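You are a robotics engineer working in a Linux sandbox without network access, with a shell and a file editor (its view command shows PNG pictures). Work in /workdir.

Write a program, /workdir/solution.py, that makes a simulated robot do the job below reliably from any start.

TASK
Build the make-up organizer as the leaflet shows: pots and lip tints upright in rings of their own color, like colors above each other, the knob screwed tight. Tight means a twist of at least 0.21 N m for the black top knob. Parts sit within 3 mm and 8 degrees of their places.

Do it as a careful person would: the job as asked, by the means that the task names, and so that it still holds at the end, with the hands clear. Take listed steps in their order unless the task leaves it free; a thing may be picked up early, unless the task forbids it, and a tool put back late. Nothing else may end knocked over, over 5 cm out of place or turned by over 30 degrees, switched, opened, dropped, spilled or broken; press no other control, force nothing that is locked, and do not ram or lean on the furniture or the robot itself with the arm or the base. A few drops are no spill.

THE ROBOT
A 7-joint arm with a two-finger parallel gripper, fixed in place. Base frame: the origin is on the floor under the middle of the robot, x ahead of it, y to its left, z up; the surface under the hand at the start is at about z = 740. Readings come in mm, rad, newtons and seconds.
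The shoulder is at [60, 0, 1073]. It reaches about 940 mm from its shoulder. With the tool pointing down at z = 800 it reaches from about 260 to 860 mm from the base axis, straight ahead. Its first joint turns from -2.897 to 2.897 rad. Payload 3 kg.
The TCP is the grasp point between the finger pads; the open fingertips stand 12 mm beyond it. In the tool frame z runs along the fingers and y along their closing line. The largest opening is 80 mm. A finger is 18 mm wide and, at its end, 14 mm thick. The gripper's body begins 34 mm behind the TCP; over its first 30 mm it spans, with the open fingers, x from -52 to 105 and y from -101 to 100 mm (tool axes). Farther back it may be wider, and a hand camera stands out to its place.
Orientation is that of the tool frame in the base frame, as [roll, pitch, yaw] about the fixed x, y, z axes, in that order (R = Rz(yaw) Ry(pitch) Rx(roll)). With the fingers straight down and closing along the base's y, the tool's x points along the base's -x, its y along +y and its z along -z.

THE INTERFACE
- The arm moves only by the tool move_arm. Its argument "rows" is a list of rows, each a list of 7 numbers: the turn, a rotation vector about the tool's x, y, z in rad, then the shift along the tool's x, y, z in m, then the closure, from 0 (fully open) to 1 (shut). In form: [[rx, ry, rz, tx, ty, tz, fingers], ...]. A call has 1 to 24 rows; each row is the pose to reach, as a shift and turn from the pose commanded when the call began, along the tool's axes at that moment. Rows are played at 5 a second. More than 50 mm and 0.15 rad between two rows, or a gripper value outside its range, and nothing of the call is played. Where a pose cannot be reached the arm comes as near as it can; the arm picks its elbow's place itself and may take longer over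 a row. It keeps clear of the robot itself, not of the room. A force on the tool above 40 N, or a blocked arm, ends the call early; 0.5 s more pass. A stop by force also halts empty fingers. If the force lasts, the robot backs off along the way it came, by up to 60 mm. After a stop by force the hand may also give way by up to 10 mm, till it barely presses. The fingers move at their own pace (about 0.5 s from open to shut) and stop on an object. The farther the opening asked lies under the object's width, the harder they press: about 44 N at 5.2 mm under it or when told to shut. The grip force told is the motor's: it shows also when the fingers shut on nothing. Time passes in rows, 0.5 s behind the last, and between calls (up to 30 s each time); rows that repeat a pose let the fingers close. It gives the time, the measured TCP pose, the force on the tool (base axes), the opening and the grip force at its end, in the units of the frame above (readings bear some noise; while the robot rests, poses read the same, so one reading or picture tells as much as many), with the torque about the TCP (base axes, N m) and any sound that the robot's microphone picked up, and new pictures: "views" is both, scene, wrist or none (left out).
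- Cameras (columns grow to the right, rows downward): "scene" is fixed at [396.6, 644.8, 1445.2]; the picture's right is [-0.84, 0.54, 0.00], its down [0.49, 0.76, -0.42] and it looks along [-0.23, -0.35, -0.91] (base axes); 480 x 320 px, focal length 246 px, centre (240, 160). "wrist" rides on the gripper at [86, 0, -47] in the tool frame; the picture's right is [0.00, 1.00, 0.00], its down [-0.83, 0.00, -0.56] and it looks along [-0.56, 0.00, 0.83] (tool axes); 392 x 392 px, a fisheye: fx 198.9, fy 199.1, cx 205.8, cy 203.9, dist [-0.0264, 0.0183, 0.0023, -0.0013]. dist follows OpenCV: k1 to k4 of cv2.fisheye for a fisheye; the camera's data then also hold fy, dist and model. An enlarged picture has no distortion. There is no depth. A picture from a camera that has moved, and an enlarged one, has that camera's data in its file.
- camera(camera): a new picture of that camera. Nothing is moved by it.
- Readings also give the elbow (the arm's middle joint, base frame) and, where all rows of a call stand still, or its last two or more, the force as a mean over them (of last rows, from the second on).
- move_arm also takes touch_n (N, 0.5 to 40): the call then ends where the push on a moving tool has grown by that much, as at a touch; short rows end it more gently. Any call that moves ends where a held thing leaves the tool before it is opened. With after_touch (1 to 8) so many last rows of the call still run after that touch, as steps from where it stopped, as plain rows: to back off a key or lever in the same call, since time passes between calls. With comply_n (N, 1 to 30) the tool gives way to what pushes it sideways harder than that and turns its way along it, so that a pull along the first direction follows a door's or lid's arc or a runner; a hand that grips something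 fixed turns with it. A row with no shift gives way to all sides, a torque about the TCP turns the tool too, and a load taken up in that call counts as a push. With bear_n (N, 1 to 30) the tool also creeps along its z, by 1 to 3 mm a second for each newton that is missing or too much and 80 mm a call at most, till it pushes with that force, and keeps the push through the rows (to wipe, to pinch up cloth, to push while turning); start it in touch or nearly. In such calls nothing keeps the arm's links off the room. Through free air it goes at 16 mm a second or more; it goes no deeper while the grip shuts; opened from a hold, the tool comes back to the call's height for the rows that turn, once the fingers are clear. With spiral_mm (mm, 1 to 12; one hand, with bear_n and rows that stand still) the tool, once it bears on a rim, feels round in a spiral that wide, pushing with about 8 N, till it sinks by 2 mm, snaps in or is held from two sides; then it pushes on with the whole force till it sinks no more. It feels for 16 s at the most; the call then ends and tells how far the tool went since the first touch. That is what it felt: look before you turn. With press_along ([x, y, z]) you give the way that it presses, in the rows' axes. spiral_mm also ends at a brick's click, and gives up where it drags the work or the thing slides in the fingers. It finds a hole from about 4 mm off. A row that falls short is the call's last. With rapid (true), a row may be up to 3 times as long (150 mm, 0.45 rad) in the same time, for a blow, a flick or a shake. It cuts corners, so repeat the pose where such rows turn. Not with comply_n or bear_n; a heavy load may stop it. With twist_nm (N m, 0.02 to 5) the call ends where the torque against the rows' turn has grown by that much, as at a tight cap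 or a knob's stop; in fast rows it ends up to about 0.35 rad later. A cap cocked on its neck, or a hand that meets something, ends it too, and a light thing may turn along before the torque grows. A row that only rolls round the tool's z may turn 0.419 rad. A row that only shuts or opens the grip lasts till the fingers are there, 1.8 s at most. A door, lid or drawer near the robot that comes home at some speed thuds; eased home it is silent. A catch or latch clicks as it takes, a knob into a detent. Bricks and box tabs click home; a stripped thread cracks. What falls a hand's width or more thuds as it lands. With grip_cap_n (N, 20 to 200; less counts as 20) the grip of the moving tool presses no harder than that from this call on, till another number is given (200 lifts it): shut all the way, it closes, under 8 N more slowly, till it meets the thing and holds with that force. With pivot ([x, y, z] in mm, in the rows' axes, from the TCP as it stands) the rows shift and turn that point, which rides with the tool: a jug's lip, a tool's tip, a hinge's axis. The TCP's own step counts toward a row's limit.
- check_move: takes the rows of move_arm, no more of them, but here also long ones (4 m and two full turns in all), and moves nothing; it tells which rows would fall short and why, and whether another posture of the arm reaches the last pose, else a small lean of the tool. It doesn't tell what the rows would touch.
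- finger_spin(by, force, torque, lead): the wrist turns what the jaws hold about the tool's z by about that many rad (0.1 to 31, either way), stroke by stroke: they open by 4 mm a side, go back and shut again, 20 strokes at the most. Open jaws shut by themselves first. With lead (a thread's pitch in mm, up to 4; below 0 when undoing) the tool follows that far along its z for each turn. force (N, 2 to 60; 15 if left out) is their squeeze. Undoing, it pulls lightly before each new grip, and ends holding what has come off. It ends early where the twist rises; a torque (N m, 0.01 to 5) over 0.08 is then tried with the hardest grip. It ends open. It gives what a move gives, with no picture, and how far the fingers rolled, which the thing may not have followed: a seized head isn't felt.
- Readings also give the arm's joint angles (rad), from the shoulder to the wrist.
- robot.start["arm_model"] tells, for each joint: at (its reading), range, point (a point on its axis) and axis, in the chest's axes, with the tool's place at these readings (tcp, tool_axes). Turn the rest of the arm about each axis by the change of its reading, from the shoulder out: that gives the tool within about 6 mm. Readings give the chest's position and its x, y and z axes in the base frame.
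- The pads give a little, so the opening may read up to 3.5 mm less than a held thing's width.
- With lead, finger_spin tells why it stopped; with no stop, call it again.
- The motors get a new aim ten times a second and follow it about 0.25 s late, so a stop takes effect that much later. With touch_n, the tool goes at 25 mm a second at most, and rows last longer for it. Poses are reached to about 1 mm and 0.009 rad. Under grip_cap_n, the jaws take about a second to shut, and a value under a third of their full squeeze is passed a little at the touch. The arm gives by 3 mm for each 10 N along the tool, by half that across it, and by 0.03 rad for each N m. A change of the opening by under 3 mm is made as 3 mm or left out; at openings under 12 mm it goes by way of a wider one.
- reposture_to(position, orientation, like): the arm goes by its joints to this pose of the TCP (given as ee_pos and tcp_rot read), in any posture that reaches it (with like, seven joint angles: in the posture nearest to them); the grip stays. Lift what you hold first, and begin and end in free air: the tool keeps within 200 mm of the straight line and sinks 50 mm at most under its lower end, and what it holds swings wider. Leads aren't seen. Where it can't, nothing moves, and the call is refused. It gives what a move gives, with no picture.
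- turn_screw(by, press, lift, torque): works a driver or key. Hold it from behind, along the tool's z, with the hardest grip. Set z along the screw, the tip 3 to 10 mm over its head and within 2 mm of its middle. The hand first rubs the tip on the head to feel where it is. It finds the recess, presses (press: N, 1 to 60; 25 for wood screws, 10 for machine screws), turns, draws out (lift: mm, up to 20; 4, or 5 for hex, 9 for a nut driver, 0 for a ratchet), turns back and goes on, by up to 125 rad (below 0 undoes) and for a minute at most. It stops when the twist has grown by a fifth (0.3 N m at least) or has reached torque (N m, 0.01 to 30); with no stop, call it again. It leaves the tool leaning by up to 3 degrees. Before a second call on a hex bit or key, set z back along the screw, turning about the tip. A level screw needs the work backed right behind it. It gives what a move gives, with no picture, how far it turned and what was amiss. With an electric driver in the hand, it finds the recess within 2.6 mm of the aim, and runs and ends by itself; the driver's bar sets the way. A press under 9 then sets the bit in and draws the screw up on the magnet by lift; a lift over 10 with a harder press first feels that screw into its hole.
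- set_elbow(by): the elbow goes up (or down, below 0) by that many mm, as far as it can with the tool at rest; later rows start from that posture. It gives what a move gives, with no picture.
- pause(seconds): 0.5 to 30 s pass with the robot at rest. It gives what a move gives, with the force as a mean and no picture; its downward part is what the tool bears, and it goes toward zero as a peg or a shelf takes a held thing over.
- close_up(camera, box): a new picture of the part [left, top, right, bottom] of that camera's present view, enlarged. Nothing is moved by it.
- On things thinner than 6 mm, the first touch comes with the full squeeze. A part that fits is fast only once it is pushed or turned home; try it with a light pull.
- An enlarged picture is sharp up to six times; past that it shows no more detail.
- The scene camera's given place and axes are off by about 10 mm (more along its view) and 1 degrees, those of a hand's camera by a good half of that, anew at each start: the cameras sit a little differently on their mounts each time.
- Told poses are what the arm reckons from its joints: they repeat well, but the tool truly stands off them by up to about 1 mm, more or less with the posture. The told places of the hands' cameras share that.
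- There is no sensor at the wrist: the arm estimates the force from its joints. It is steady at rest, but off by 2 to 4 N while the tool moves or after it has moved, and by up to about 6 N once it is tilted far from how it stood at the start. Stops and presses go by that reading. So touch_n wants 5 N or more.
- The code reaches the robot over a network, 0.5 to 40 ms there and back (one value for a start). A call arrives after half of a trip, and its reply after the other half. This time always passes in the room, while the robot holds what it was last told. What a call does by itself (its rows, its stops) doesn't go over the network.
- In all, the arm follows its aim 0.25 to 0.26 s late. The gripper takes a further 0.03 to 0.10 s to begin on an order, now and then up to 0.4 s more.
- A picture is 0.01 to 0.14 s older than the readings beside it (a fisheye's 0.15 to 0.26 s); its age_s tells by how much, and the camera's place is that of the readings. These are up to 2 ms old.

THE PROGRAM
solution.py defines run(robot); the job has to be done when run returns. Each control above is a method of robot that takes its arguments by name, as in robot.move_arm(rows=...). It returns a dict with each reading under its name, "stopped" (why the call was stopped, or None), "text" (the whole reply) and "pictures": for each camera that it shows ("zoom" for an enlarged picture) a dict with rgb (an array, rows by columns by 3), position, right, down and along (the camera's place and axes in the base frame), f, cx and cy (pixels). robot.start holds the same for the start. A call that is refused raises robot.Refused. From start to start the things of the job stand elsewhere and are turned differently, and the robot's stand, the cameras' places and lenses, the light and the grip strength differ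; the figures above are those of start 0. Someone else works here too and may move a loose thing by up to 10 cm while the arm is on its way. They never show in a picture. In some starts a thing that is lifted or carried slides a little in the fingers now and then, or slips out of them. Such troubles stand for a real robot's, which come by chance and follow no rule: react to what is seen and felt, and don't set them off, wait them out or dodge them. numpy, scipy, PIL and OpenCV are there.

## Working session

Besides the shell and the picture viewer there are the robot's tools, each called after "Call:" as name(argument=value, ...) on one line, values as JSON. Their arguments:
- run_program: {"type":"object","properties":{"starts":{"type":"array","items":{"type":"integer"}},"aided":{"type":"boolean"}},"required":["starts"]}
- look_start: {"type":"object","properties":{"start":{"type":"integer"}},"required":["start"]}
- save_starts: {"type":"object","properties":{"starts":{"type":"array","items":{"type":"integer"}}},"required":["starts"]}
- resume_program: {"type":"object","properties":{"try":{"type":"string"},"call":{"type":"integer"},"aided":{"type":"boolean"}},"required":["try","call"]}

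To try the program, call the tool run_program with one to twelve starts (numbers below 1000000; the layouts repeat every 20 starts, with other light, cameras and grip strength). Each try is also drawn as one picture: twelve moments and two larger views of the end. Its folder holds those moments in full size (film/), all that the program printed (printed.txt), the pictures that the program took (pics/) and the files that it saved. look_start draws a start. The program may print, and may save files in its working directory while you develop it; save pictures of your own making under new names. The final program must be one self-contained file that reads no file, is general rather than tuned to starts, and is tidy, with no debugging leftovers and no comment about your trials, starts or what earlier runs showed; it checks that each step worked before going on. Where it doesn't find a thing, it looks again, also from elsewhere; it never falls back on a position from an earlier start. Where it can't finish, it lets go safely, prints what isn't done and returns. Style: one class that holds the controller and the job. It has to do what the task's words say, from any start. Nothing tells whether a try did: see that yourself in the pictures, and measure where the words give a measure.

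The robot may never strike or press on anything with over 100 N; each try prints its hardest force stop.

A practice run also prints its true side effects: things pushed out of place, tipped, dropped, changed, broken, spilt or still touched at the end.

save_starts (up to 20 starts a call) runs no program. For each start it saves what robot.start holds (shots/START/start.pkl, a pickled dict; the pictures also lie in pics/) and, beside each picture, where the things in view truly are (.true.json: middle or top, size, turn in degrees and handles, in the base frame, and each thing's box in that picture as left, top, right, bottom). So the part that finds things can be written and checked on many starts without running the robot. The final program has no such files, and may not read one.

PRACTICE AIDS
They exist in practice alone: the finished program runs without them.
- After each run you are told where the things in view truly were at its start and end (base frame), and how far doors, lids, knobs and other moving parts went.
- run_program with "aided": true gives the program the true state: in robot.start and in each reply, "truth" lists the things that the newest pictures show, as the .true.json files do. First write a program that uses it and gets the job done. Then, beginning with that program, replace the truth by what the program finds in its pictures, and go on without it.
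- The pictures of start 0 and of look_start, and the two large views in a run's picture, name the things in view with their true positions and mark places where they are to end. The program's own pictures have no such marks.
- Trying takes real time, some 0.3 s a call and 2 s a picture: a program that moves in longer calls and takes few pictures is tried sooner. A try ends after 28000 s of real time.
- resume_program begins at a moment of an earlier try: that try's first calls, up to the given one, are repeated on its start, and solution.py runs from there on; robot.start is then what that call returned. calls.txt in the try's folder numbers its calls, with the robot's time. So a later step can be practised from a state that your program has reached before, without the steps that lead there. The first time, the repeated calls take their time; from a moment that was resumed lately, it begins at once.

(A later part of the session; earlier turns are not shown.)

```bash
cd /workdir && sed -n 520,1000p solution.py
```

```text
        return False

    def line(self, end, step=40.0, start=None):
        start = self.aim if start is None else start
        distance, angle = apart(start, end)
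        count = int(max(distance / step, angle / 0.14)) + 1
        return between(start, end, np.arange(1, count + 1) / count)

    def go(self, end, step=40.0, rest=1, **options):
        return self.play(self.line(end, step) + [end] * rest, **options)

    def set_jaws(self, opening):
        """Moves the jaws. Their meeting a thing may end the call early, which is then given once more."""
        self.opening = opening
        self.reading = self.robot.move_arm(rows=self.rows([self.aim] * 3), views='none')
        if self.reading['stopped']:
            self.play([self.aim] * 3)

    def squeeze(self, width):
        """Shuts the jaws. On a thin thing they first come softly to rest, as they would strike it with full force."""
        if width < 8:
            self.set_jaws(width - 0.6)
        self.set_jaws(0)

    def settle(self, goal, lever=0.0):
        """Brings the tool to the goal in spite of the joints' friction, by coming in from the same
        side again and again. The lever is how far from the tool an error of angle matters."""
        side = np.cross(UP, unit(goal[:3, 3] - self.shoulder()))
        offset = pose(2 * side + 7 * UP, turn(0.016 * UP + 0.012 * np.cross(side, UP)))
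        aim = goal
        for _ in range(3):
            away = pose(aim[:3, 3] + offset[:3, 3], offset[:3, :3] @ aim[:3, :3])
            self.play(self.line(away) + [away] + between(away, aim, (0.55, 0.9, 1)))
            tool = self.tool()
            shift, spin = (goal - tool)[:3, 3], turn_of(goal[:3, :3] @ tool[:3, :3].T)
            if np.linalg.norm(shift[:2] + lever * np.cross(spin, -UP)[:2] / 3) < 0.3 and abs(spin[2]) * lever < 0.3:
                break
            aim = pose(self.aim[:3, 3] + 0.8 * shift, turn(0.8 * spin) @ self.aim[:3, :3])

    def route(self, start, end):
        """The poses of a way up, across over all that stands there, and down."""
        distance, angle = apart(start, end)
        (first, last), _ = self.postures([start, end])
        count = int(max(distance / 20, abs(last - first).max() / 0.09, angle / 0.09)) + 2
        shares = (1 - np.cos(np.linspace(0, np.pi, count + 1)))[:, None] / 2
        angles = first + shares * (last - first)
        way = self.arm_at(angles)[0]
        shifts = start[:3, 3] + shares * (end - start)[:3, 3] - way[:, :3, 3]
        way[:, :3, 3] += shifts
        way[0], way[-1] = start, end
        points = carry(way, self.load_points(max(self.opening, self.reading['opening'])))
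        lifts = np.zeros(len(way))
        floor = (55 if self.held else 85) + self.headroom
        while (low := (gaps(points + lifts[:, None, None] * UP, self.obstacles(self.held), 14).min(1) < 14)
               | (self.wrist_room(angles, shifts + lifts[:, None] * UP) < 14)
               | (points[..., 2].min(1) + lifts < floor)).any():
            lifts += 6 * low
        heights = ndimage.maximum_filter1d(way[:, 2, 3] + lifts, 3)
        way[:, 2, 3] = np.minimum(np.maximum.accumulate(heights), np.maximum.accumulate(heights[::-1])[::-1])
        return [*way, end]

    def straighten(self):
        """Brings the elbow back up, high over the table, if it has swung aside."""
        angles = np.array(self.reading['joint angles'])
        if abs(angles[1]) < 0.15 or abs(self.postures([self.tool()])[0][0] - angles).max() < 0.65:
            return
        spot = self.aim[:3, 3]
        high = self.route(self.aim, pose((min(spot[0], 100), spot[1], max(spot[2], 260)), self.aim[:3, :3]))
        self.follow(high)
        goal, like = self.site @ self.aim, self.postures([self.aim])[0][0]
        orientation = Rotation.from_matrix(goal[:3, :3]).as_euler('xyz')
        with suppress(self.robot.Refused):
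            self.reading = self.robot.reposture_to(position=goal[:3, 3].tolist(), orientation=orientation.tolist(),
                                                   like=like.tolist())

    def follow(self, way):
        poses = []
        for stop in way[:-1]:
            poses += self.line(stop, start=poses[-1] if poses else None)
        self.play(poses + [poses[-1]] + self.line(way[-1], 25, poses[-1]) + [way[-1]] * 2)

    def travel(self, end, opening=None):
        self.straighten()
        way = self.route(self.aim, end)
        if opening is not None:
            if apart(way[0], self.aim)[0] > 1:
                self.go(way[0], rest=0)
            self.opening = opening
            way = self.route(self.aim, end)
        self.follow(way)

    def reachable(self, *tools):
        """Whether the robot itself finds that it can go through these poses."""
        self.straighten()
        way = []
        for end in tools:
            route = self.route(way[-1] if way else self.aim, end)
            way += [route[k] for k in np.linspace(0, len(route) - 2, 6).astype(int)] + [end]
        try:
            return 'short' not in self.robot.check_move(rows=self.rows(way))['text']
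        except self.robot.Refused:
            return False

    # ------------------------------------------------------------ what stands in the way

    @staticmethod
    def solids_of(part, placed):
        """Upright solids that hold the part at the given pose."""
        x, y, z = placed[:3, 3]
        if part.kind == 'tier' and placed[2, 2] > 0.998:
            return [drum(*carry(placed, (*solid[:2], 0))[:2], solid[3], z + solid[6:]) for solid in TIER_SOLIDS]
        if part.kind == 'tier':
            return [drum(*point[:2], 2, (point[2] - 8, point[2])) for point in carry(placed, TIER_TOP)]
        points = carry(placed, part.shape.points)
        heights = points[:, 2].min(), points[:, 2].max()
        if not part.flat and abs(placed[2, 2]) > 0.9:
            return [drum(x, y, np.linalg.norm(points[:, :2] - (x, y), axis=1).max(), heights)]
        along = placed[:, 0 if part.flat and abs(placed[2, 0]) < 0.9 else 2]
        angle = np.arctan2(along[1], along[0])
        local = points @ yaw(angle)
        return [block(*[(v.min(), v.max()) for v in local.T[:2]], heights, angle)]

    def loose_solids(self, but=None):
        return [solid for part in self.parts if part.pose is not None and part is not but
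                for solid in self.solids_of(part, part.pose)]

    def obstacles(self, but=None):
        return self.fixtures + self.leaflet + self.loose_solids(but)

    def load_points(self, opening):
        """Points on the hand and on what it holds, in the tool frame."""
        points = hand_points(opening)
        return np.vstack([points, carry(inv(self.grip.pose), self.held.shape.points[::2])]) if self.held else points

    # ------------------------------------------------------------ pictures

    def develop(self, shot, wrist=True):
        """A picture in the color spaces that are used, with what is known of its camera."""
        rgb = shot['rgb'].astype(np.float32) / 255
        axes = Rotation.from_matrix(np.c_[shot['right'], shot['down'], shot['along']]).as_matrix()
        return Record(lab=cv2.GaussianBlur(cv2.cvtColor(rgb, cv2.COLOR_RGB2Lab), (0, 0), 0.7),
                      hsv=cv2.cvtColor(cv2.GaussianBlur(rgb, (0, 0), 0.9), cv2.COLOR_RGB2HSV),
                      size=np.array(rgb.shape[1::-1]), focal=shot['f'], centre=np.array([shot['cx'], shot['cy']]),
                      told=pose(shot['position'], axes), tweak=np.eye(4),
                      tool=self.site @ self.tool() if wrist else None, opening=self.reading['opening'])

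    def eye(self, picture):
        """The pose of the camera that took the picture."""
        mount = np.eye(4) if picture.tool is None else self.mount
        return inv(self.site) @ picture.told @ mount @ picture.tweak

    def snap(self, points, margin):
        """An enlarged picture, by the hand camera, of the points with a margin round them."""
        lens = self.robot.start['pictures']['wrist']
        camera = self.tool() @ pose(CAMERA, np.c_[(0, 1, 0), np.cross(unit(VIEW), (0, 1, 0)), unit(VIEW)]) @ self.mount
        rays = carry(inv(camera), np.atleast_2d(points))
        pixels = [lens['cx'], lens['cy']] + lens['f'] * unit(rays[:, :2]) * np.arccos(unit(rays)[:, 2:])
        room = lens['f'] * np.arctan2(margin, np.linalg.norm(rays, axis=1, keepdims=True))
        low, high = (pixels - room).min(0), (pixels + room).max(0)
        half = np.clip((high - low).max() / 2, 33, 130)
        middle = np.clip((low + high) / 2, half, np.array(lens['rgb'].shape[1::-1]) - half)
        box = [int(side) for side in (*(middle - half), *(middle + half))]
        return self.develop(self.robot.close_up(camera='wrist', box=box)['pictures']['zoom'])

    def sight(self, picture, points, solids):
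        """The share of the way to each point that neither the solids nor the hand block."""
        eye = self.eye(picture)[:3, 3]
        share = free_run(eye, points, solids) if len(solids) else np.full(len(points), np.inf)
        if picture.tool is not None:
            tool = inv(picture.tool) @ self.site
            share = np.minimum(share, free_run(carry(tool, eye), carry(tool, points), hand_solids(picture.opening)))
        return share

    def views(self, pictures, solids):
        """The pictures, each with its camera's pose and the depth at which known things hide the rest."""
        views = []
        for picture in pictures:
            eye = self.eye(picture)
            rays = (lattice(*[np.arange(2, side + 2, 4) for side in picture.size]) - picture.centre) / picture.focal
            points, grid = carry(eye, np.c_[rays, np.ones(len(rays))]), -(-picture.size // 4)
            depth, bare = [self.sight(picture, points, some).reshape(grid)
                           for some in (solids, solids[:len(self.fixtures + self.leaflet)])]
            ground = eye[:3, 3] + bare.clip(0, 3000)[..., None] * (points - eye[:3, 3]).reshape(*grid, 3)
            x, _, z = ground.repeat(4, 0).repeat(4, 1)[:picture.size[0], :picture.size[1]].T
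            beyond = ((x < EDGE + 5) | (x > 165) & (z > TABLE + 1)) & (len(solids) > 0)
            views.append(Record(**vars(picture), eye=eye, depth=depth, vacant=depth >= bare,
                                likeness=likeness(picture.hsv, self.board, abs(z - TABLE) < 1, beyond)))
        return views

    @staticmethod
    def pixels(view, points, depth=4):
        """The rows and columns at which the points appear, and which of them are in view,
        hidden by no more than the depth."""
        local = carry(inv(view.eye), points)
        pixels = local[..., :2] / local[..., 2:].clip(1) * view.focal + view.centre
        seen = ((pixels >= 0) & (pixels < view.size)).all(-1) & (local[..., 2] > 1)
        u, v = np.moveaxis((pixels * seen[..., None]).astype(int), -1, 0)
        return v, u, seen & (local[..., 2] < view.depth[u // 4, v // 4] + depth)

    def sample(self, view, points, colors):
        """The likeness of the points' pixels to their colors, and how much each counts: a pixel
        that may show a known part says little."""
        v, u, seen = self.pixels(view, points)
        return view.likeness[v, u, colors], seen * np.where(view.vacant[u // 4, v // 4], 1, 0.1)

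    # ------------------------------------------------------------ finding by color

    def seeds(self, color, views, axes):
        """Points of a lattice that show the color from all sides, the clearest first."""
        points = lattice(*axes)
        total, weight = 0, 1.5
        for view in views:
            values, seen = self.sample(view, points, COLORS.index(color))
            total, weight = total + values * seen, weight + seen
        votes = (total / weight).reshape([len(axis) for axis in axes]).clip(0)
        votes = ndimage.gaussian_filter(votes, 0.9) - ndimage.gaussian_filter(votes, (7, 7, 0))
        peaks = np.flatnonzero((votes == ndimage.maximum_filter(votes, 5)) & (votes > 0.04))
        return points[peaks[np.argsort(-votes.ravel()[peaks])]]

    def match(self, form, poses, views):
        """For each pose, how well the shape's colors are met on it and missed next to it."""
        points = carry(poses, form.skin[:110])
        normals = form.normals[:110] @ poses[:, :3, :3].swapaxes(1, 2)
        sums = np.zeros((4, len(poses)))
        for view in views:
            facing = (unit(view.eye[:3, 3] - points) * normals).sum(-1)
            inside, seen = self.sample(view, points, form.colors[:110])
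            outside, clear = self.sample(view, points + 5 * normals, form.colors[:110])
            seen, clear = seen * facing.clip(0), clear * (abs(facing) < 0.35)
            sums += [(inside * seen).sum(1), seen.sum(1), (outside.clip(0) * clear).sum(1), clear.sum(1)]
        sunk = (gaps(points, BOARD_SOLIDS[:2]).min(1) + 2).clip(None, 0)
        return sums[0] / (sums[1] + 6) - 0.7 * sums[2] / (sums[3] + 6) + sunk / 15

    def search(self, form, poses, views, shift, spin, roll=0.0):
        """The best match that a shrinking random search finds from the given poses. It shifts and
        spins them along and about the site's axes, and rolls them about their own x."""
        for scale in (1, 1, 0.7, 0.5, 0.35, 0.25):
            noise = self.random.normal(size=(3, 70, 3)) * scale
            parents = poses[np.arange(70) % len(poses)]
            rotations = turn(noise[1] * spin) @ parents[:, :3, :3] @ turn(noise[2] * (roll, 0, 0))
            poses = np.vstack([poses, pose(parents[:, :3, 3] + noise[0] * shift, rotations)])
            scores = self.match(form, poses, views)
            poses = poses[np.argsort(-scores)[:5]]
        return scores.max(), poses[0]

    # ------------------------------------------------------------ measuring by edges

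    def measure(self, picture, form, placed, reach, solids, colored=False):
        """Looks for the shape's edges within reach of where they are expected. Gives the points, the
        way across each edge, how far that way it was found, its slack, and how many were in view."""
        eye = self.eye(picture)
        points, local = carry(placed, form.points), carry(inv(placed), eye[:3, 3])
        rays = unit(local - form.points)
        left, right = (rays * form.left[:, :3]).sum(1), (rays * form.right[:, :3]).sum(1)
        outline = (left * right < 0) & form.outer
        fold = form.fold & (np.minimum(left, right) > 0.12)
        on_left = np.where(outline, left > 0, form.left[:, 2] > form.right[:, 2])
        inner, outer = [np.where(on_left, a[:, 3], b[:, 3]).astype(int)
                        for a, b in ((form.left, form.right), (form.right, form.left))]
        if form.signed:
            inner = np.where(outline, np.minimum(inner, outer), inner)
        camera = carry(inv(eye), points)
        pixels = camera[:, :2] / camera[:, 2:].clip(1) * picture.focal + picture.centre
        use = (outline & (inner < WOOD) if colored else outline | fold) & (camera[:, 2] > 20)
        use = np.flatnonzero(use & ((pixels > 4) & (pixels < picture.size - 4)).all(1))
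        use = use[self.sight(picture, points[use], solids) > 1]
        if not len(use):
            none = np.zeros((0, 3))
            return Record(points=none, across=none, miss=none[:, 0], slack=none[:, 0], outline=none[:, 0], count=0)
        points, camera, pixels = points[use], camera[use], pixels[use]
        outline, inner, outer = outline[use], inner[use], outer[use]
        across = unit(np.cross(form.along[use], rays[use])) * np.where(on_left[use], 1, -1)[:, None] @ placed[:3, :3].T
        slope = (across @ eye[:3, :3])[:, :2]
        normal, scale = unit(slope), picture.focal / camera[:, 2] / np.linalg.norm(slope, axis=1)
        span = np.maximum(reach * scale, 2)
        steps = np.arange(-np.ceil(span.max()) - 3, np.ceil(span.max()) + 3.1, 0.5)
        spots = pixels[:, None] + steps[:, None] * normal[:, None] - 0.5
        profile = sum(cv2.remap(picture.lab, (spots + k * normal[:, None, ::-1] * [1, -1]).astype(np.float32), None,
                                cv2.INTER_LINEAR, borderMode=cv2.BORDER_REPLICATE) for k in (-1, 0, 1)) / 3
        change = profile[:, :-2] - profile[:, 2:]
        if form.signed:
            strength = (change * CONTRAST[np.where(outline, inner, WOOD)][:, None]).sum(2)
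            favor = 1
        else:
            strength = np.linalg.norm(change, axis=2)
            u, v = np.moveaxis(np.clip(spots + 0.5, 0, picture.size - 1).astype(int), -1, 0)
            own, other = [picture.likeness[v, u, color[:, None]].astype(float) for color in (inner, outer)]
            own -= other * ~outline[:, None]
            favor = np.exp(0.6 * (np.roll(own, 5, 1) - np.roll(own, -5, 1)))[:, 2:-2]
        before, here, after = strength[:, :-2], strength[:, 1:-1], strength[:, 2:]
        offsets = steps[2:-2] / span[:, None]
        peaks = (here >= before) & (here > after) & (here > 1.5) & (abs(offsets) <= 1)
        score = peaks * here * favor * np.exp(-offsets ** 2)
        best = np.arange(len(use)), score.argmax(1)
        shift = steps[2:-2][best[1]] + (before - after)[best] / 4 / np.minimum((before - 2 * here + after)[best], -1e-6)
        found = score[best] > 0
        return Record(points=points[found], across=across[found], miss=(shift / scale)[found],
                      slack=np.hypot(0.35, 0.6 / scale)[found], outline=outline[found], count=len(use))

    @staticmethod
    def leverage(edges, frame):
        """How a shift along, and a turn about, the axes of the frame moves the edges."""
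        across = edges.across @ frame[:3, :3]
        return np.c_[across, np.cross(carry(inv(frame), edges.points), across)]

    def fit(self, form, start, pictures, solids, freedom, reaches=(3, 2, 1.2, 1), axes=np.eye(3)):
        """Moves the shape onto its edges, held back by its freedom along and about the axes.
        Gives its pose and the share of its edges that the pictures bear out."""
        state, placed = np.zeros(7), start
        for reach in reaches:
            edges = [self.measure(picture, form, placed, reach, solids) for picture in pictures]
            miss, slack = [np.concatenate([getattr(e, name) for e in edges]) for name in ('miss', 'slack')]
            frame = pose(placed[:3, 3], axes)
            effect = np.vstack([np.c_[self.leverage(e, frame) * freedom, 0.1 * e.outline] for e in edges])
            step = robust_step(effect, miss, state, slack * max(1, reach / 1.2))
            state[:6] += step[:6]
            shift, spin = (state[:6] * freedom).reshape(2, 3) @ axes.T
            placed = pose(start[:3, 3] + shift, turn(spin) @ start[:3, :3])
        return placed, np.exp(-((effect @ step - miss) / slack) ** 2).sum() / (sum(e.count for e in edges) + 10)

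    def calibrate(self, pictures, rise=9):
        """Fits the base's place and the camera's seat on the hand to pictures from several sides."""
        freedom = np.r_[(9, 9, rise, 0.003, 0.003, 0.05), (6, 6, 8, 0.01, 0.01, 0.01),
                        (0.3, 0.3, 0.3, 1e-3, 1e-3, 1e-3) * len(pictures)]
        state, site, mount = np.zeros(len(freedom)), self.site, self.mount
        for reach in np.geomspace(40, 1, 18).clip(1.2):
            edges = [self.measure(p, BASE, np.eye(4), reach, BASE_SOLIDS, reach > 3) for p in pictures]
            effect = np.vstack([np.c_[self.leverage(e, np.eye(4)),
                                      np.kron(np.r_[1, np.eye(len(pictures))[k]], -self.leverage(e, self.eye(p)))]
                                for k, (e, p) in enumerate(zip(edges, pictures))]) * freedom
            miss, slack = [np.concatenate([getattr(e, name) for e in edges]) for name in ('miss', 'slack')]
            state += robust_step(effect, miss, state, slack * max(1, reach / 1.2))
            changes = [nudge(x) for x in (state * freedom).reshape(-1, 6)]
            self.set_site(site @ changes[0])
            self.mount = mount @ changes[1]
            for picture, tweak in zip(pictures, changes[2:]):
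                picture.tweak = tweak
        return np.exp(-(miss / slack) ** 2).sum() / (sum(e.count for e in edges) + 10)

    # ------------------------------------------------------------ looking

    def look_around(self, target, distance, radius, count, leans=(0, 0.3), but=None, earlier=()):
        """Pictures of the target from sides that differ as much as reach and room allow."""
        target = np.asarray(target, float)
        rotations = np.array([downward(heading, lean) for heading in np.arange(16) * np.pi / 8 for lean in leans])
        tools = pose(target - rotations @ (distance * VIEW + CAMERA), rotations)
        points = carry(tools, self.load_points(self.opening))
        tools = tools[(self.postures(tools)[1] > 0.2) & (gaps(points, self.obstacles(self.held)).min(1) > 14)
                      & (points[..., 2].min(1) > 78)]
        if not len(tools):
            return self.look_around(target, distance + 50, radius, count, (0.3, 0, -0.3), but) if distance < 420 else []
        eyes = carry(tools, [CAMERA])[:, 0]
        spots = target + lattice((-8, 8), (-8, 8), (0, 8))
        clear = np.array([(free_run(eye, spots, self.obstacles(but)) > 1).mean() for eye in eyes])
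        sides = [unit(self.eye(picture)[:3, 3] - target) for picture in earlier]
        pictures = []
        while len(pictures) < count and clear.max() > -1:
            novelty = np.min([np.linalg.norm(unit(eyes - target) - side, axis=1) for side in sides]
                             + [np.full(len(tools), 0.8)], 0)
            best = np.argmax(2 * clear + novelty - 0.08 * np.array([apart(t, self.aim)[1] for t in tools]))
            clear[best] = -9
            if self.reachable(tools[best]):
                self.travel(tools[best])
                pictures.append(self.snap(target, radius))
                sides.append(unit(eyes[best] - target))
        return pictures

    def spot_base(self, picture, axes):
        """The best match for the base's four rings in one picture, and its score."""
        views = self.views([picture], [])
        key = np.array([*np.multiply(CORNERS['purple'], POT_RING), PLATE])
        rotations = np.array([yaw(angle) for angle in np.arange(36) * np.pi / 18])
        results = [self.search(BASE, pose(seed - rotations @ key, rotations), views, (5, 5, 0), (0, 0, 0.08))
                   for seed in self.seeds('purple', views, (*axes, [PLATE]))[:12]]
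        whole = [result for result in results if self.pixels(views[0], carry(result[1], BASE.skin))[2].mean() > 0.8]
        return max([(0, None)] + whole, key=lambda result: result[0])

    def feel_height(self):
        """Touches the top of the rod, which tells the site's height better than pictures do."""
        tools = pose((0, 0, ROD_TOP + 12), [downward(angle) for angle in QUARTERS])
        tool = tools[self.postures(tools)[1].clip(None, 0.4).argmax()]
        self.travel(raised(tool, 12), 0)
        touched = self.go(raised(tool, -7), 2, touch_n=5)
        error = self.tool()[2, 3] - tool[2, 3]
        self.go(raised(self.aim, 40))
        self.set_jaws(80)
        felt = touched and abs(error) < 5
        self.set_site(self.site @ pose((0, 0, error * felt)))
        return felt

    def find_site(self):
        """Finds the base, then measures its place and the hand camera's seat from close by."""
        room = np.arange(-100, 1000, 6), np.arange(-1000, 1000, 6)
        for azimuth in (None, 0.8, 0, -0.8, 1.6, -1.6):
            self.set_site(pose((0, 0, 752)))
            self.fixtures, self.leaflet, self.mount = [block((-2000, 2000), (-2000, 2000), (-100, 120))], [], np.eye(4)
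            pictures = []
            if azimuth is not None:
                pictures = self.look_around(yaw(azimuth) @ (620, 0, 0), 420, 400, 1, (0.3,))
            pictures.append(self.develop(self.robot.camera(camera='scene')['pictures']['scene'], wrist=False))
            score, found = max((self.spot_base(picture, room) for picture in pictures), key=lambda result: result[0])
            if score < 0.1:
                continue
            self.set_site(self.site @ found)
            self.fixtures, self.leaflet = BOARD_SOLIDS + BASE_SOLIDS, leaflet(175, 0)
            pictures = self.look_around((0, 0, 20), 310, 160, 1, (0.5, 0.3))
            score, found = self.spot_base(pictures[0], [np.arange(-200, 200, 4)] * 2) if pictures else (0, None)
            if score < 0.15:
                continue
            self.set_site(self.site @ found)
            pictures += self.look_around((0, 0, 20), 290, 120, 3, (-0.2, -0.05), earlier=pictures)
            if self.calibrate(pictures) < 0.2:
                continue
            pictures += self.look_around((0, 0, 20), 260, 120, 3, (0.45, 0.3), earlier=pictures[:1])
            if self.calibrate(pictures) > 0.45:
                if self.feel_height():
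                    self.calibrate(pictures, rise=0.05)
                board = lattice(np.r_[-115:-95:5, 95:120:5], np.arange(-120, 100, 8), [0])
                self.board = np.median(np.vstack([view.hsv[v, u][seen] for view in self.views(pictures, self.fixtures)
                                                  for v, u, seen in [self.pixels(view, board)]]), 0)
                return pictures
        raise RuntimeError('the base was not found')

    def find_leaflet(self, pictures):
        """Finds the line on which the leaflet stands, so that the hand can keep clear of it.
        There the view turns lighter and less green."""
        xs, ys = np.arange(165.0, 260), np.arange(-120.0, 121, 10)
        strips = lattice(xs, ys, [TABLE]).reshape(len(xs), -1, 3).swapaxes(0, 1)
        feet = []
        for view in self.views([p for p in pictures if self.eye(p)[0, 3] < 190], self.fixtures):
            v, u, seen = self.pixels(view, strips)
            steps = ndimage.gaussian_filter1d(view.lab[v, u, :2], 2.5, 1, order=1).min(2)
            steps *= ndimage.minimum_filter1d(seen, 11)
            feet += [(xs[row.argmax()], y) for row, y in zip(steps, ys) if row.max() > 0.5]
        if len(feet) > 10:
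            x, y = np.array(feet).T
            lines = lattice(xs, np.arange(-0.2, 0.2, 0.01))
            foot, slope = lines[(abs(lines[:, :1] + lines[:, 1:] * y - x) < 2).sum(1).argmax()]
            self.leaflet = leaflet(foot - 2, -slope)

    def bore(self, placed, views):
        """How plainly the knob's hole shows as a dark spot where this pose has it, from -1 to 1."""
        points = carry(placed, [(*at, -11) for radius in (1.6, 7.5) for at in radius * circle(12)])
        shades = []
        for view in views:
            v, u, seen = self.pixels(view, points)
            if seen.all() and unit(points[0] - view.eye[:3, 3]) @ placed[:3, 2] > 0.35:
                hole, face = np.median(view.hsv[v, u, 2].reshape(2, -1), 1) + 0.02
                shades.append(np.clip((0.83 - hole / face) / 0.15, -1, 1))
        return np.sum(shades) / (len(shades) + 0.5)

    def overlap(self, part, placed):
        """A rough measure, in mm, of how far the part would reach into other things at this pose."""
        points = part.shape.skin * 0.9
        if part.flat:
            points = lattice(*[np.arange(1 - side / 2, side / 2, 2.5) for side in part.size * (1, 0.4, 1)])
        points = carry(placed, points)
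        inside = np.zeros(len(points), bool)
        for other in self.parts:
            if other is part or other.pose is None:
                continue
            if other is not self.tier:
                inside |= (abs(carry(inv(other.pose), points)) < other.size / 2 + (0.5 if other.flat else -3)).all(1)
            elif not other.done:
                inside |= gaps(points, self.solids_of(other, other.pose)) < 0
            elif part.kind in SQUAT:
                inside |= (gaps(points, self.solids_of(other, other.pose)) < -1.5) & (points[:, 2] > TIER_SEAT)
        ground = BOARD_SOLIDS[:2 if part.kind == 'tint' else 3] + BASE_BLOCKS
        return max(25 * inside.mean(), -5 * gaps(points, CLIP_JAWS).min() - 6, -2 * gaps(points, ground).min() - 2)

    def rate(self, part, start, views, solids, reaches=(4, 3, 2, 1.2, 1)):
        """Fits the part from a rough pose, freely and as resting level. Gives the better score and pose."""
        def scored(placed, support):
            points = carry(placed, np.vstack([part.shape.points[::3], part.shape.skin]))
            air = gaps(points, props, 25)
            feet = points[air < max(air.min(), 0) + 7, :2] - placed[:2, 3]
            overhang = -(feet @ circle(12).T).max(0).min()
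            astray = max(air.min() - 5, overhang / 3 - 2, -gaps(points, self.leaflet).min() - 15, EDGE - placed[0, 3])
            astray = max(min(astray, 6), min(self.overlap(part, placed), 12))
            share = 0.62 if part.flat else 0.5
            score = share * support + (1 - share) * self.match(part.shape, placed[None], views)[0] - astray / 20
```

```bash
cd /workdir && sed -n 1000,1400p solution.py
```

```text
            score = share * support + (1 - share) * self.match(part.shape, placed[None], views)[0] - astray / 20
            score -= 0.2 * max(2 - sum(self.pixels(view, points, np.inf)[2].mean() for view in views), 0)
            return score + (0.1 * self.bore(placed, views) if part.kind == 'knob' else 0), placed

        props = self.fixtures + self.loose_solids(part)
        score, placed = scored(*self.fit(part.shape, start, views, solids, np.repeat((3, 0.1), 3), reaches))
        axis = abs(placed[2, :3]).argmax()
        if part.flat or axis == 2 and abs(placed[2, 2]) > 0.8:
            level = swing(placed[:3, axis], UP * np.sign(placed[2, axis])) @ placed[:3, :3]
        else:
            axis, level = 0, swing(placed[:3, 2], unit(placed[:3, 2] * (1, 1, 0))) @ placed[:3, :3]
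        grounds = np.array(BOARD_SOLIDS[:2] + BASE_BLOCKS[:1])
        height = grounds[beside(placed[None, :3, 3], grounds)[0] < 0, 7].max() + part.size[axis] / 2
        far = part.flat and score < SURE + 0.2
        if abs(height - placed[2, 3]) < 4 + 10 * far and apart(placed, pose(rotation=level))[1] < 0.3 + 0.2 * far:
            resting = scored(*self.fit(part.shape, pose((*placed[:2, 3], height), level), views, solids,
                                       np.array([3, 3, 0.1, 1e-4, 1e-4, 0.1]), reaches if far else reaches[-3:]))
            return max((score, placed), (resting[0] + 0.06, resting[1]), key=lambda result: result[0])
        return score, placed

    def locate(self, part, pictures, low, high, hints=(), decoys=()):
        """The best score and pose for the part, lying in any way between two corners but not at the decoys."""
        if not pictures:
            return 0, None
        solids = self.obstacles(part)
        views = self.views(pictures, solids)
        turns = np.array([yaw(angle) for angle in np.arange(16) * np.pi / 8])
        stances = {'tier': [turns], 'collar': [turns[:1], turns @ turn([np.pi / 2, 0, 0])]}.get(
            part.kind, [turns, turns @ turn([np.pi / 2, 0, 0])] + [turn([[np.pi, 0, 0]])] * part.round)
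        if part.kind == 'tier':
            stances.append(turn(self.random.uniform(-0.9, 0.9, (900, 3)) * (1, 1, 0)) @ turns[np.arange(900) % 16])
        else:
            for count, pitch in [(700, 0.05), (900, 0.5), (900, 1.6)] if part.flat else [(200, 0.1)]:
                angles = self.random.uniform(-1, 1, (count, 3)) * (np.pi, pitch, np.pi)
                stances.append(Rotation.from_euler('xyz', angles).as_matrix())
        keys = part.shape.skin[part.shape.colors == COLORS.index(part.color)]
        seeds = self.seeds(part.color, views, [np.arange(a, b, 6) for a, b in zip(low, high)])
        if len(seeds):
            seeds = seeds[(gaps(seeds, self.fixtures + self.loose_solids(part), 75) < 75)
                          & (gaps(seeds, self.leaflet) > -15) & (gaps(seeds, BASE_BLOCKS[1:]) > 1)]
        in_ring = (np.linalg.norm(abs(seeds[:, :2]) - POT_RING, axis=1) < 27) & (seeds[:, 2] < PLATE + 14)
        finds = [(0, None)]

        def consider(start, views):
            score, placed = self.rate(part, start, views, solids)
            if all(np.linalg.norm(placed[:3, 3] - decoy) > 25 for decoy in decoys):
                finds.append((score, placed))
                finds.sort(key=lambda find: -find[0])

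        for placed in [*hints, *self.slots(part)]:
            if (placed[:3, 3] > low).all() and (placed[:3, 3] < high).all():
                consider(placed, views)
        for count, seed in enumerate(seeds[np.argsort(in_ring, kind='stable')][:14]):
            if finds[0][0] > SURE + (0.37 if part.flat and count < 3 else 0.25):
                break
            near = [view for view in views if self.pixels(view, seed + lattice(*[(-8, 8)] * 3))[2].any()]
            for rotations in stances:
                rotations = rotations[np.arange(max(128, len(rotations))) % len(rotations)]
                shares = self.random.random((len(rotations), 1))
                anchors = self.random.choice(keys, len(rotations)) * shares + keys.mean(0) * (1 - shares)
                poses = pose(seed - (rotations @ anchors[..., None])[..., 0], rotations)
                poses = poses[np.argsort(-self.match(part.shape, poses, near))[:7]]
                spin = np.array([0.3, 0.3, 1]) * min(0.25, 8 / part.size.max())
                if len(rotations) > 128:
                    for _ in range(2):
                        poses = self.search(part.shape, poses, near, 6, 2 * spin[2], 0.3)[1][None]
                score, placed = self.search(part.shape, poses, near, 3, spin)
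                if score > max(0.1, finds[0][0] - 0.35):
                    consider(placed, near)
        if part.kind in SQUAT and finds[0][0] > 0:
            middle = finds[0][1][:3, 3]
            for rotation in (*FLIPS[:2, :3, :3], *turns @ turn([np.pi / 2, 0, 0])):
                consider(pose(middle, rotation), views)
        for _ in range(3 * part.flat):
            score, placed = finds[0]
            for change in NEAR_MISSES if 0 < score < SURE + 0.37 else ():
                consider(placed @ change, views)
            if finds[0][0] < score + 0.02:
                break
        return finds[0]

    def note(self, part, placed):
        """Keeps the part's pose; one whose ends are alike is taken to be the right way up."""
        if placed[2, 2] < 0 and (part.flat or part.kind == 'collar'):
            placed = placed @ pose(rotation=turn([np.pi, 0, 0]))
        part.pose, part.seen = placed, placed[:3, 3]

    def find_in_holders(self, pictures):
        """Finds the rails and dividers that stand in the slots of their holders."""
        parts = [part for part in self.parts if part.flat]
        for k, part in enumerate(parts):
            part.pose = pose((*HOLDERS[part.kind][k % 4], part.size[2] / 2))
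        for part in parts:
            solids = self.obstacles(part)
            views = self.views(pictures, solids)
            placed, support = self.fit(part.shape, part.pose, views, solids, np.array([4, 1, 0.02, 1e-3, 1e-4, 0.01]),
                                       (6, 4, 3, 2, 1.2, 1))
            part.pose = None
            if support + self.match(part.shape, placed[None], views)[0] > 2 * SURE:
                self.note(part, placed)

    def sift(self, part, pictures, corners, span, trusted, decoys=()):
        """The best score and pose for the part in pictures from afar. Finds with less than the trusted
        score get a closer look within the span, and have to compete with the next best if they stay weak."""
        best = 0, None
        for _ in range(3):
            score, placed = self.locate(part, pictures, *corners, decoys=decoys)
            if score < 0.17:
                break
            decoys = [*decoys, placed[:3, 3]]
            if score < trusted:
                score, placed = self.seek(part, placed[:3, 3], span, [placed])
            best = max(best, (score, placed), key=lambda find: find[0])
            if score > SURE + (0.05 if part is self.tier else 0.15):
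                break
        return best

    def survey(self, pictures, leans=(-0.15, 0.15), zones=ZONES, sure=SURE, decoys=()):
        """Looks over the table for all parts that are missing."""
        pictures = list(pictures)
        for zone in zones:
            pictures += self.look_around((*zone, 10), 330, 175, 3, leans)
        if all(part.pose is None for part in self.parts):
            self.find_leaflet(pictures)
            self.find_in_holders(pictures)
        for part in sorted(self.parts, key=lambda part: -part.size.prod() * (1 - part.flat)):
            if part.pose is None:
                score, placed = self.sift(part, pictures, ((-260, -520, -6), (230, 480, 150)), 30, SURE + 0.2, decoys)
                if score > sure:
                    self.note(part, placed)

    def seek(self, part, spot, span, hints=()):
        """The best score and pose for the part in new pictures of what lies within a span of the spot."""
        reach = span + part.size.max() / 2
        pictures = self.look_around(spot, 190 + reach, reach, 3, (-0.25, 0.05, 0.3))
        corners = (spot - reach).clip((-np.inf, -np.inf, -6)), (spot + reach).clip(None, (np.inf, np.inf, 150))
        if span > 40:
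            return self.sift(part, pictures, corners, 15, np.inf)
        return self.locate(part, pictures, *corners, hints)

    def look_for(self, part, spot, span, hints=(), sure=SURE):
        """Looks for the part within a span of the spot, and tells whether it is there."""
        part.pose = None
        score, placed = self.seek(part, spot, span, hints)
        if score > sure:
            self.note(part, placed)
        return score > sure

    def find(self, part):
        """Finds a part that is missing: first near to where it was last, then all over the table, and at last with
        less asked of its looks. If it keeps failing on one spot, something else may have been taken for it."""
        if part.seen is not None:
            part.trail.append(part.seen)
            if (np.linalg.norm(part.trail - part.seen, axis=1) < 10).sum() % 4 == 3:
                self.survey([], zones=ZONES + OUTSKIRTS, sure=SURE + 0.1, decoys=[part.seen])
        for leans, sure in (((0.05, 0.35), SURE), ((-0.35, -0.1), 0.75 * SURE)):
            if part.pose is None and part.seen is not None:
                self.look_for(part, np.array([*part.seen[:2], 25]), 125, sure=sure)
            if part.pose is None:
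                self.survey([], leans, ZONES + OUTSKIRTS, sure)
        if part.pose is None:
            raise LookupError(f'the {part.name} was not found')

    def landmark(self):
        """The shape and pose of what shows best where the organizer stands."""
        return (self.tier.shape, self.tier.pose) if self.tier.done else (BASE, self.base)

    def track_base(self):
        """Measures how far the base has slid on the board, and takes all that stands in it along."""
        form, start = self.landmark()
        views = self.views(self.look_around(start[:3, 3], 270, 110, 3, (-0.3, -0.1)), [])
        if not views:
            return
        fits, freedom = [], np.array([2, 2, 0.02, 1e-4, 1e-4, 0.03])
        for rough in (start, self.search(form, start[None], views, (8, 8, 0), (0, 0, 0.12))[1]):
            solids = slid(self.obstacles(self.held), rough @ inv(start))
            fits.append(self.fit(form, rough, views, solids, freedom, (4, 3, 2, 1.2, 1)))
        found, support = max(fits, key=lambda result: result[1])
        if support > SURE and np.dot(apart(found, start), (1, 50)) > 1:
            slide = found @ inv(start)
            self.base = slide @ self.base
            self.fixtures = BOARD_SOLIDS + slid(BASE_SOLIDS, self.base)
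            for part in self.parts:
                if part.done:
                    self.note(part, slide @ part.pose)

    def confirm(self, part, expected):
        """The part's pose if a picture from here shows it where it is expected, else None."""
        solids = self.obstacles(part)
        views = self.views([self.snap(carry(expected, part.shape.points), 14)], solids)
        spin = 1.5 / part.size.max()
        freedom = np.array([1.5, 1.5, 0.05, spin / 30, spin / 30, spin])
        placed, support = self.fit(part.shape, expected, views, solids, freedom)
        score = 0.75 * support + 0.25 * self.match(part.shape, placed[None], views)[0]
        return placed if score > SURE and apart(placed, expected)[0] < 4 else None

    # ------------------------------------------------------------ planning

    def ranked(self, tools, opening, solids, risks):
        """Yields the tool poses that leave room and lie in reach, each after its risk, the safer ones first."""
        points, least = hand_points(opening), 0.3 if self.held else 1.2
        tools, risks = tools[risks < np.inf], risks[risks < np.inf]
        room = gaps(carry(tools, points[::11]), solids, 8).min(1) if len(tools) else risks
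        tools, risks, room = tools[room > least], risks[room > least], room[room > least]
        if len(tools):
            margins = self.postures(tools)[1]
            risks = risks + 0.6 / margins.clip(0.1, 0.6)
            order = [k for k in np.argsort(risks + 7 / room) if margins[k] > least / 10]
            for some in (order[first:first + 40] for first in range(0, len(order), 40)):
                room = gaps(carry(tools[some], points), solids, 8).min(1)
                for risk, k in sorted((risks[k] + 7 / gap, k) for k, gap in zip(some, room) if gap > least):
                    yield risk, tools[k]

    @staticmethod
    def pinches(part, leans, axis):
        """Ways to hold a rail or divider across one of its axes: the width, tool poses, and the length of each hold."""
        x, y, z = part.pose[:3, axis]
        closing = yaw(np.arctan2(y, x)) @ turn([0, -np.clip(np.arcsin(z), -0.25, 0.25), 0])
        rotations = np.array([closing @ downward(side, lean) for side in (-np.pi / 2, np.pi / 2) for lean in leans])
        steps = [np.arange(3.75, part.size[0] / 2 - 2, 7.5), np.arange(5, 18, 0.75),
                 part.size[2] / 2 + np.array([-9, -5, -3, -1, 1, 4])]
        spots = carry(part.pose, lattice(*[[0] if k == axis else np.r_[-s, s] for k, s in enumerate(steps)]))
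        tools = pose(spots[:, None], rotations).reshape(-1, 4, 4)
        inside = (part.size / 2 - abs(carry(inv(part.pose) @ tools, PAD)) + 0.75) / 1.5
        hold = np.delete(inside, axis, 2).clip(0, 1).prod(2).mean(1) * 21
        firm = hold > (5 if axis == 1 else 0.45)
        return abs(closing[:, 0] @ part.pose[:3, :3]) @ part.size, tools[firm], hold[firm]

    @staticmethod
    def grasps(part, leans, ends=False, skew=0.0):
        """Ways to hold another part by its sides or its ends: the width, tool poses, and the length of each hold.
        Jaws that close askew turn the part square to them, and their hold counts for less."""
        centre, axis, (low, high) = part.pose[:3, 3], part.pose[:3, 2], part.stretch
        anchors = centre + np.linspace(low + 3, high - 3, int((high - low) / 6) + 1)[:, None] * axis
        if ends:
            closings, axis, anchors = [axis], UP, np.array([centre, centre + 4 * UP])
            low, high = 3 - part.width / 2, part.width / 2 - 3
        elif abs(axis[2]) < (0.97 if part.round else 0.995):
            closings = [np.cross(axis, UP)]
        else:
            closings = [yaw(angle)[0] for angle in np.arange(12) * np.pi / 12] if part.round else part.pose[:3, :2].T
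        rotations = np.array([downward(np.arctan2(y, x) + side + skew, lean) for x, y, _ in closings
                              for side in (-np.pi / 2, np.pi / 2) for lean in leans])
        depths = np.array([0.0, 3, 6, 8, 10])
        i, j, k = lattice(*[range(len(a)) for a in (rotations, anchors, depths)]).astype(int).T
        rotations, anchors = rotations[i], anchors[j]
        steps = np.arange(-20.0, 21)
        along = ((anchors - centre) @ axis)[:, None] + steps
        x, z = np.moveaxis(steps[:, None] * (axis @ rotations)[:, None, ::2], -1, 0)
        inset = np.min([9 - abs(x), 12 - z - depths[k, None], 9 + z + depths[k, None]], 0)
        hold = ((inset / 4).clip(0, 1) * (along >= low) * (along <= high)).sum(1)
        tools = pose(anchors - depths[k, None] * rotations[:, :, 2], rotations)
        worth = hold * np.exp(-2.5 * np.maximum(abs(skew), abs(rotations[:, :, 1] @ axis)))
        return part.size[2] if ends else part.width, tools[hold > 5], worth[hold > 5]

    def ways(self, part, stance, leans):
        """The ways to hold the part from which it could be brought to the stance."""
        slopes = abs(part.pose[2, :3])
        if part.flat:
            axes = {'place': [1], 'stand': [0, 1], 'prop': [2], 'lie': [0, 2]}[stance]
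            return [self.pinches(part, leans, axis) for axis in axes
                    if slopes[axis] < (0.75 if axis == 1 or stance == 'lie' else 0.3) and part.size[axis] < 75]
        if part is self.tier and stance == 'stand':
            return [self.grasps(part, leans, skew=skew) for skew in (0, -0.3, 0.3, -0.6, 0.6)]
        if stance != 'lie' or slopes[2] > 0.15:
            return [self.grasps(part, leans)]
        return [self.grasps(part, leans, ends, 0.38 * skew) for ends in range(1 + (part.size[2] < 50))
                for skew in sorted(range(-1 - ends, 2 + ends), key=abs)]

    def grips(self, part, stance):
        """The grips for which there is room round the part, each with its risk. In a tight spot the jaws open less."""
        leans = np.linspace(-1, 1, 49 if part.kind in SQUAT else 17)
        if stance == 'place':
            leans = np.array([-6, -4, -2, -1, 0, 1, 2, 4, 6]) * 0.07
        grips = {}
        for width, tools, hold in self.ways(part, stance, leans):
            arms = (part.pose[:3, 3] - tools[:, :3, 3]) * (1, 1, 0)
            risks = 60 / (hold.clip(0, 16) + 2) + np.linalg.norm(arms, axis=1) / 40 + 1.5 * tools[:, 2, 0] ** 2
            if part.flat:
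                risks += ((arms * tools[:, :3, 0]).sum(1) + part.size[0] / 2 - 50).clip(0) / 30
            for miss in self.misses:
                risks += 5 * (np.linalg.norm((tools - miss)[:, :3] * (0, 40, 0, 1), axis=(1, 2)) < 12)
            points, fingers = hand_points(min(width + 7, 80)), hand_points(width + 4)[:-len(HAND_BODY):3]
            if len(tools):
                risks[gaps(carry(tools, fingers), self.obstacles(part), 2).min(1) < 0] = np.inf
            for spare, extra in ((12, 0), (6, 2), (24, 4)):
                gape = min(width + spare, 80)
                for risk, tool in self.ranked(tools, gape, self.obstacles(), risks + extra):
                    held = (inv(tool) @ part.pose)[:3] * (25, 25, 25, 0.5)
                    grip = Record(pose=inv(part.pose) @ tool, width=width, gape=gape, points=points, risk=risk)
                    grips.setdefault(tuple(np.round(held[:, 2 * part.round:]).ravel()), grip)
                if len(grips) > 40:
                    break
        return grips.values()

    def shoves(self, part, points, shift):
        """The poses from which the shut fingers can push a rail or divider squarely along the shift."""
        way, centre = unit(shift), part.pose[:3, 3]
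        if not part.flat or 0.1 < abs(way @ part.pose[:3, 0]) < 0.98:
            return []
        x, y, _ = centre + (((points - centre) @ way).min() - 18) * way
        spots = lattice([x], [y], points[:, 2].min() + np.array([13.5, 15.5]))
        tools = pose(spots[:, None], [downward(np.arctan2(way[1], way[0]) + side) for side in QUARTERS])
        return [tool for _, tool in self.ranked(tools.reshape(-1, 4, 4), 0, self.obstacles(), np.zeros(8))]

    def plan_drag(self, part):
        """A shift that leaves room to grip the part, the pose in which the shut fingers can stand behind it
        or press on it, and how far they are to rise from their first touch."""
        solids, points = self.obstacles(part), carry(part.pose, np.vstack([part.shape.skin, part.shape.points[::4]]))
        spots = carry(part.pose, np.outer((0, -0.2, 0.2, -0.4, 0.4), part.size * np.eye(3)[part.size.argmax()]))
        for spot in spots:
            spot[2] = points[np.linalg.norm((points - spot)[:, :2], axis=1) < 16, 2].max(initial=spot[2]) + 12
        rotations = [downward(k * np.pi / 6, lean) for lean in (0, -0.13, 0.13, -0.38, 0.38) for k in range(12)]
        presses = pose(spots[:, None], rotations).reshape(-1, 4, 4)
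        risks = np.repeat((0, 2, 2, 6, 6), len(rotations)) + 60 * presses[:, 2, 0] ** 2
        presses = [] if part.wedged else [(tool, -3) for _, tool in self.ranked(presses, 0, solids, risks)]
        dragged = Record(**vars(part))
        if part.flat:
            face = part.pose[:3, 1]
            dragged.pose = pose(part.pose[:3, 3], swing(face, np.copysign(UP, face[2])) @ part.pose[:3, :3])
        ways = [way for stance in part.stances[1:] for way in self.ways(dragged, stance, [0])]
        least, fingers = min(gaps(points + 4 * UP, solids).min(), 2.2) - 0.7, hand_points(0)[::3]
        along = np.arctan2(*(spots[2] - spots[1])[1::-1])
        angles = sorted(range(24), key=lambda k: part.flat and k % 6 > 0)
        shifts = [length * yaw(along + k * np.pi / 12)[:, 0] for length, k in lattice((20, 40, 60, 85, 110), angles)]
        inside = carry(inv(self.base), part.pose[:3, 3])
        to_ring = carry(self.base, (*np.sign(inside[:2]) * POT_RING, inside[2])) - part.pose[:3, 3]
        first = [(4, to_ring)] if abs(inside[:2]).max() < 78 and np.linalg.norm(to_ring) > 2 else []
        for spare, shift in (*first, *product((20, 10, 6), shifts)):
            path = np.linspace(0, 1, 13)[:, None, None] * shift
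            if gaps(points + path + 4 * UP, solids).min() <= least or (points + shift)[:, 0].min() <= EDGE + 20:
                continue
            if any(next(self.ranked(pose(shift) @ tools, min(width + spare, 80), solids, 0 * hold), None)
                   for width, tools, hold in ways):
                for tool, rise in [(tool, 1.5) for tool in self.shoves(part, points, shift)] + presses:
                    room = gaps(carry(tool, fingers) + path + 5 * unit(path), solids).min()
                    if room > 1 and self.reachable(tool, pose(shift) @ tool):
                        return shift, tool, rise
        return None, None, None

    def places(self, part):
        """All poses in which the part would be in its place."""
        if part.flat:
            radius, angle = (81.15, np.pi / 2) if part.kind == 'rail' else (42.7, 0)
            first = pose((radius, 0, part.level), yaw(angle)) @ FLIPS
            places = np.vstack([self.base @ pose(rotation=yaw(side)) @ first for side in QUARTERS])
            for other in self.parts:
                if other.done and other.kind == part.kind and other is not part:
                    places = places[np.linalg.norm(places[:, :2, 3] - other.pose[:2, 3], axis=1) > 10]
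            return places
        middle, count = np.zeros(2), (72 if self.held else 24) if part.round else 1
        if part.kind == 'pot':
            middle = np.multiply(CORNERS[part.color], POT_RING)
        elif part.kind == 'tint':
            middle = carry(inv(self.base) @ self.tier.pose, [*np.multiply(CORNERS[part.color], TINT_RING), 0])[:2]
        return self.base @ pose((*middle, part.level), [yaw(angle) for angle in np.arange(count) * 2 * np.pi / count])

    def slots(self, part):
        """The poses in which a rail or divider would stand in a free slot of its holder."""
        slots = [pose((*at, part.size[2] / 2)) for at in HOLDERS.get(part.kind, ())]
        return [slot for slot in slots if gaps(carry(slot, part.shape.skin), self.loose_solids(part)).min() > 8]

    def pusher(self, rim, solids):
        """The tool pose from which the open fingers can push what is propped at this place of the rim, or None."""
        tools = rim @ pose((0, 44, TABLE + 13.5), [downward(side * np.pi / 2, side * 0.1) for side in (-1, 1)])
        for _, tool in self.ranked(tools, 50, solids[2:], np.zeros(2)):
            if gaps(carry(pose(-30 * rim[:3, 1]) @ tool, hand_points(50)), solids[2:]).min() > 3:
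                return tool
        return None

    def in_place(self, part):
        places = self.places(part)
        place = places[np.argmin([np.dot(apart(place, part.pose), (1, 30)) for place in places])]
        angle = np.arccos(min(part.pose[2, 2], 1)) if part.round else apart(place, part.pose)[1]
        return apart(place, part.pose)[0] < 2.7 and angle < (0.04 if part.kind == 'rail' else 0.1)

    def resting(self, part, grip, stance):
        """The risk and the tool pose of the safest way to let the part stand or lie at the origin.
        Where the fingers would meet the floor first, it may be let go from a little higher."""
        allowed = ((0, 2), (3, 25))[stance == 'lie'][self.held is not None]
        x, y, z = grip.pose[1 if part.flat and stance != 'stand' else 2, :3]
        lean = np.arctan2(x, -z) if abs(y) < 0.7 else np.pi / 2
        if part.flat or part.kind == 'collar' or stance == 'lie':
            lean = wrap(2 * lean + np.pi * (stance == 'lie' and not part.flat)) / 2
        elif stance == 'upend':
            lean = wrap(lean + np.pi)
        options = []
        for share in (0, 0.35, 0.7, 1):
            slant = np.sign(lean) * min(abs(lean), share * part.slant / (1 + (stance == 'lie')))
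            tool = pose(rotation=downward(0, lean - slant))
            placed = tool @ inv(grip.pose)
            tool[:3, 3] -= (*placed[:2, 3], carry(placed, part.shape.points)[:, 2].min())
            room = carry(tool, grip.points)[:, 2].min()
            fall = max(1.3 - room, 0)
            risk = 7 / min(room + fall, 8) + 6 * abs(slant) + abs(lean) + 4 * fall
            options.append((risk if fall <= allowed else np.inf, raised(tool, fall)))
        return min(options, key=lambda option: option[0])

    def berth(self, part, grip, stance):
        """The risk and the tool pose of the safest way to put the part in its place, or to stand
        or lay it on a free spot."""
```

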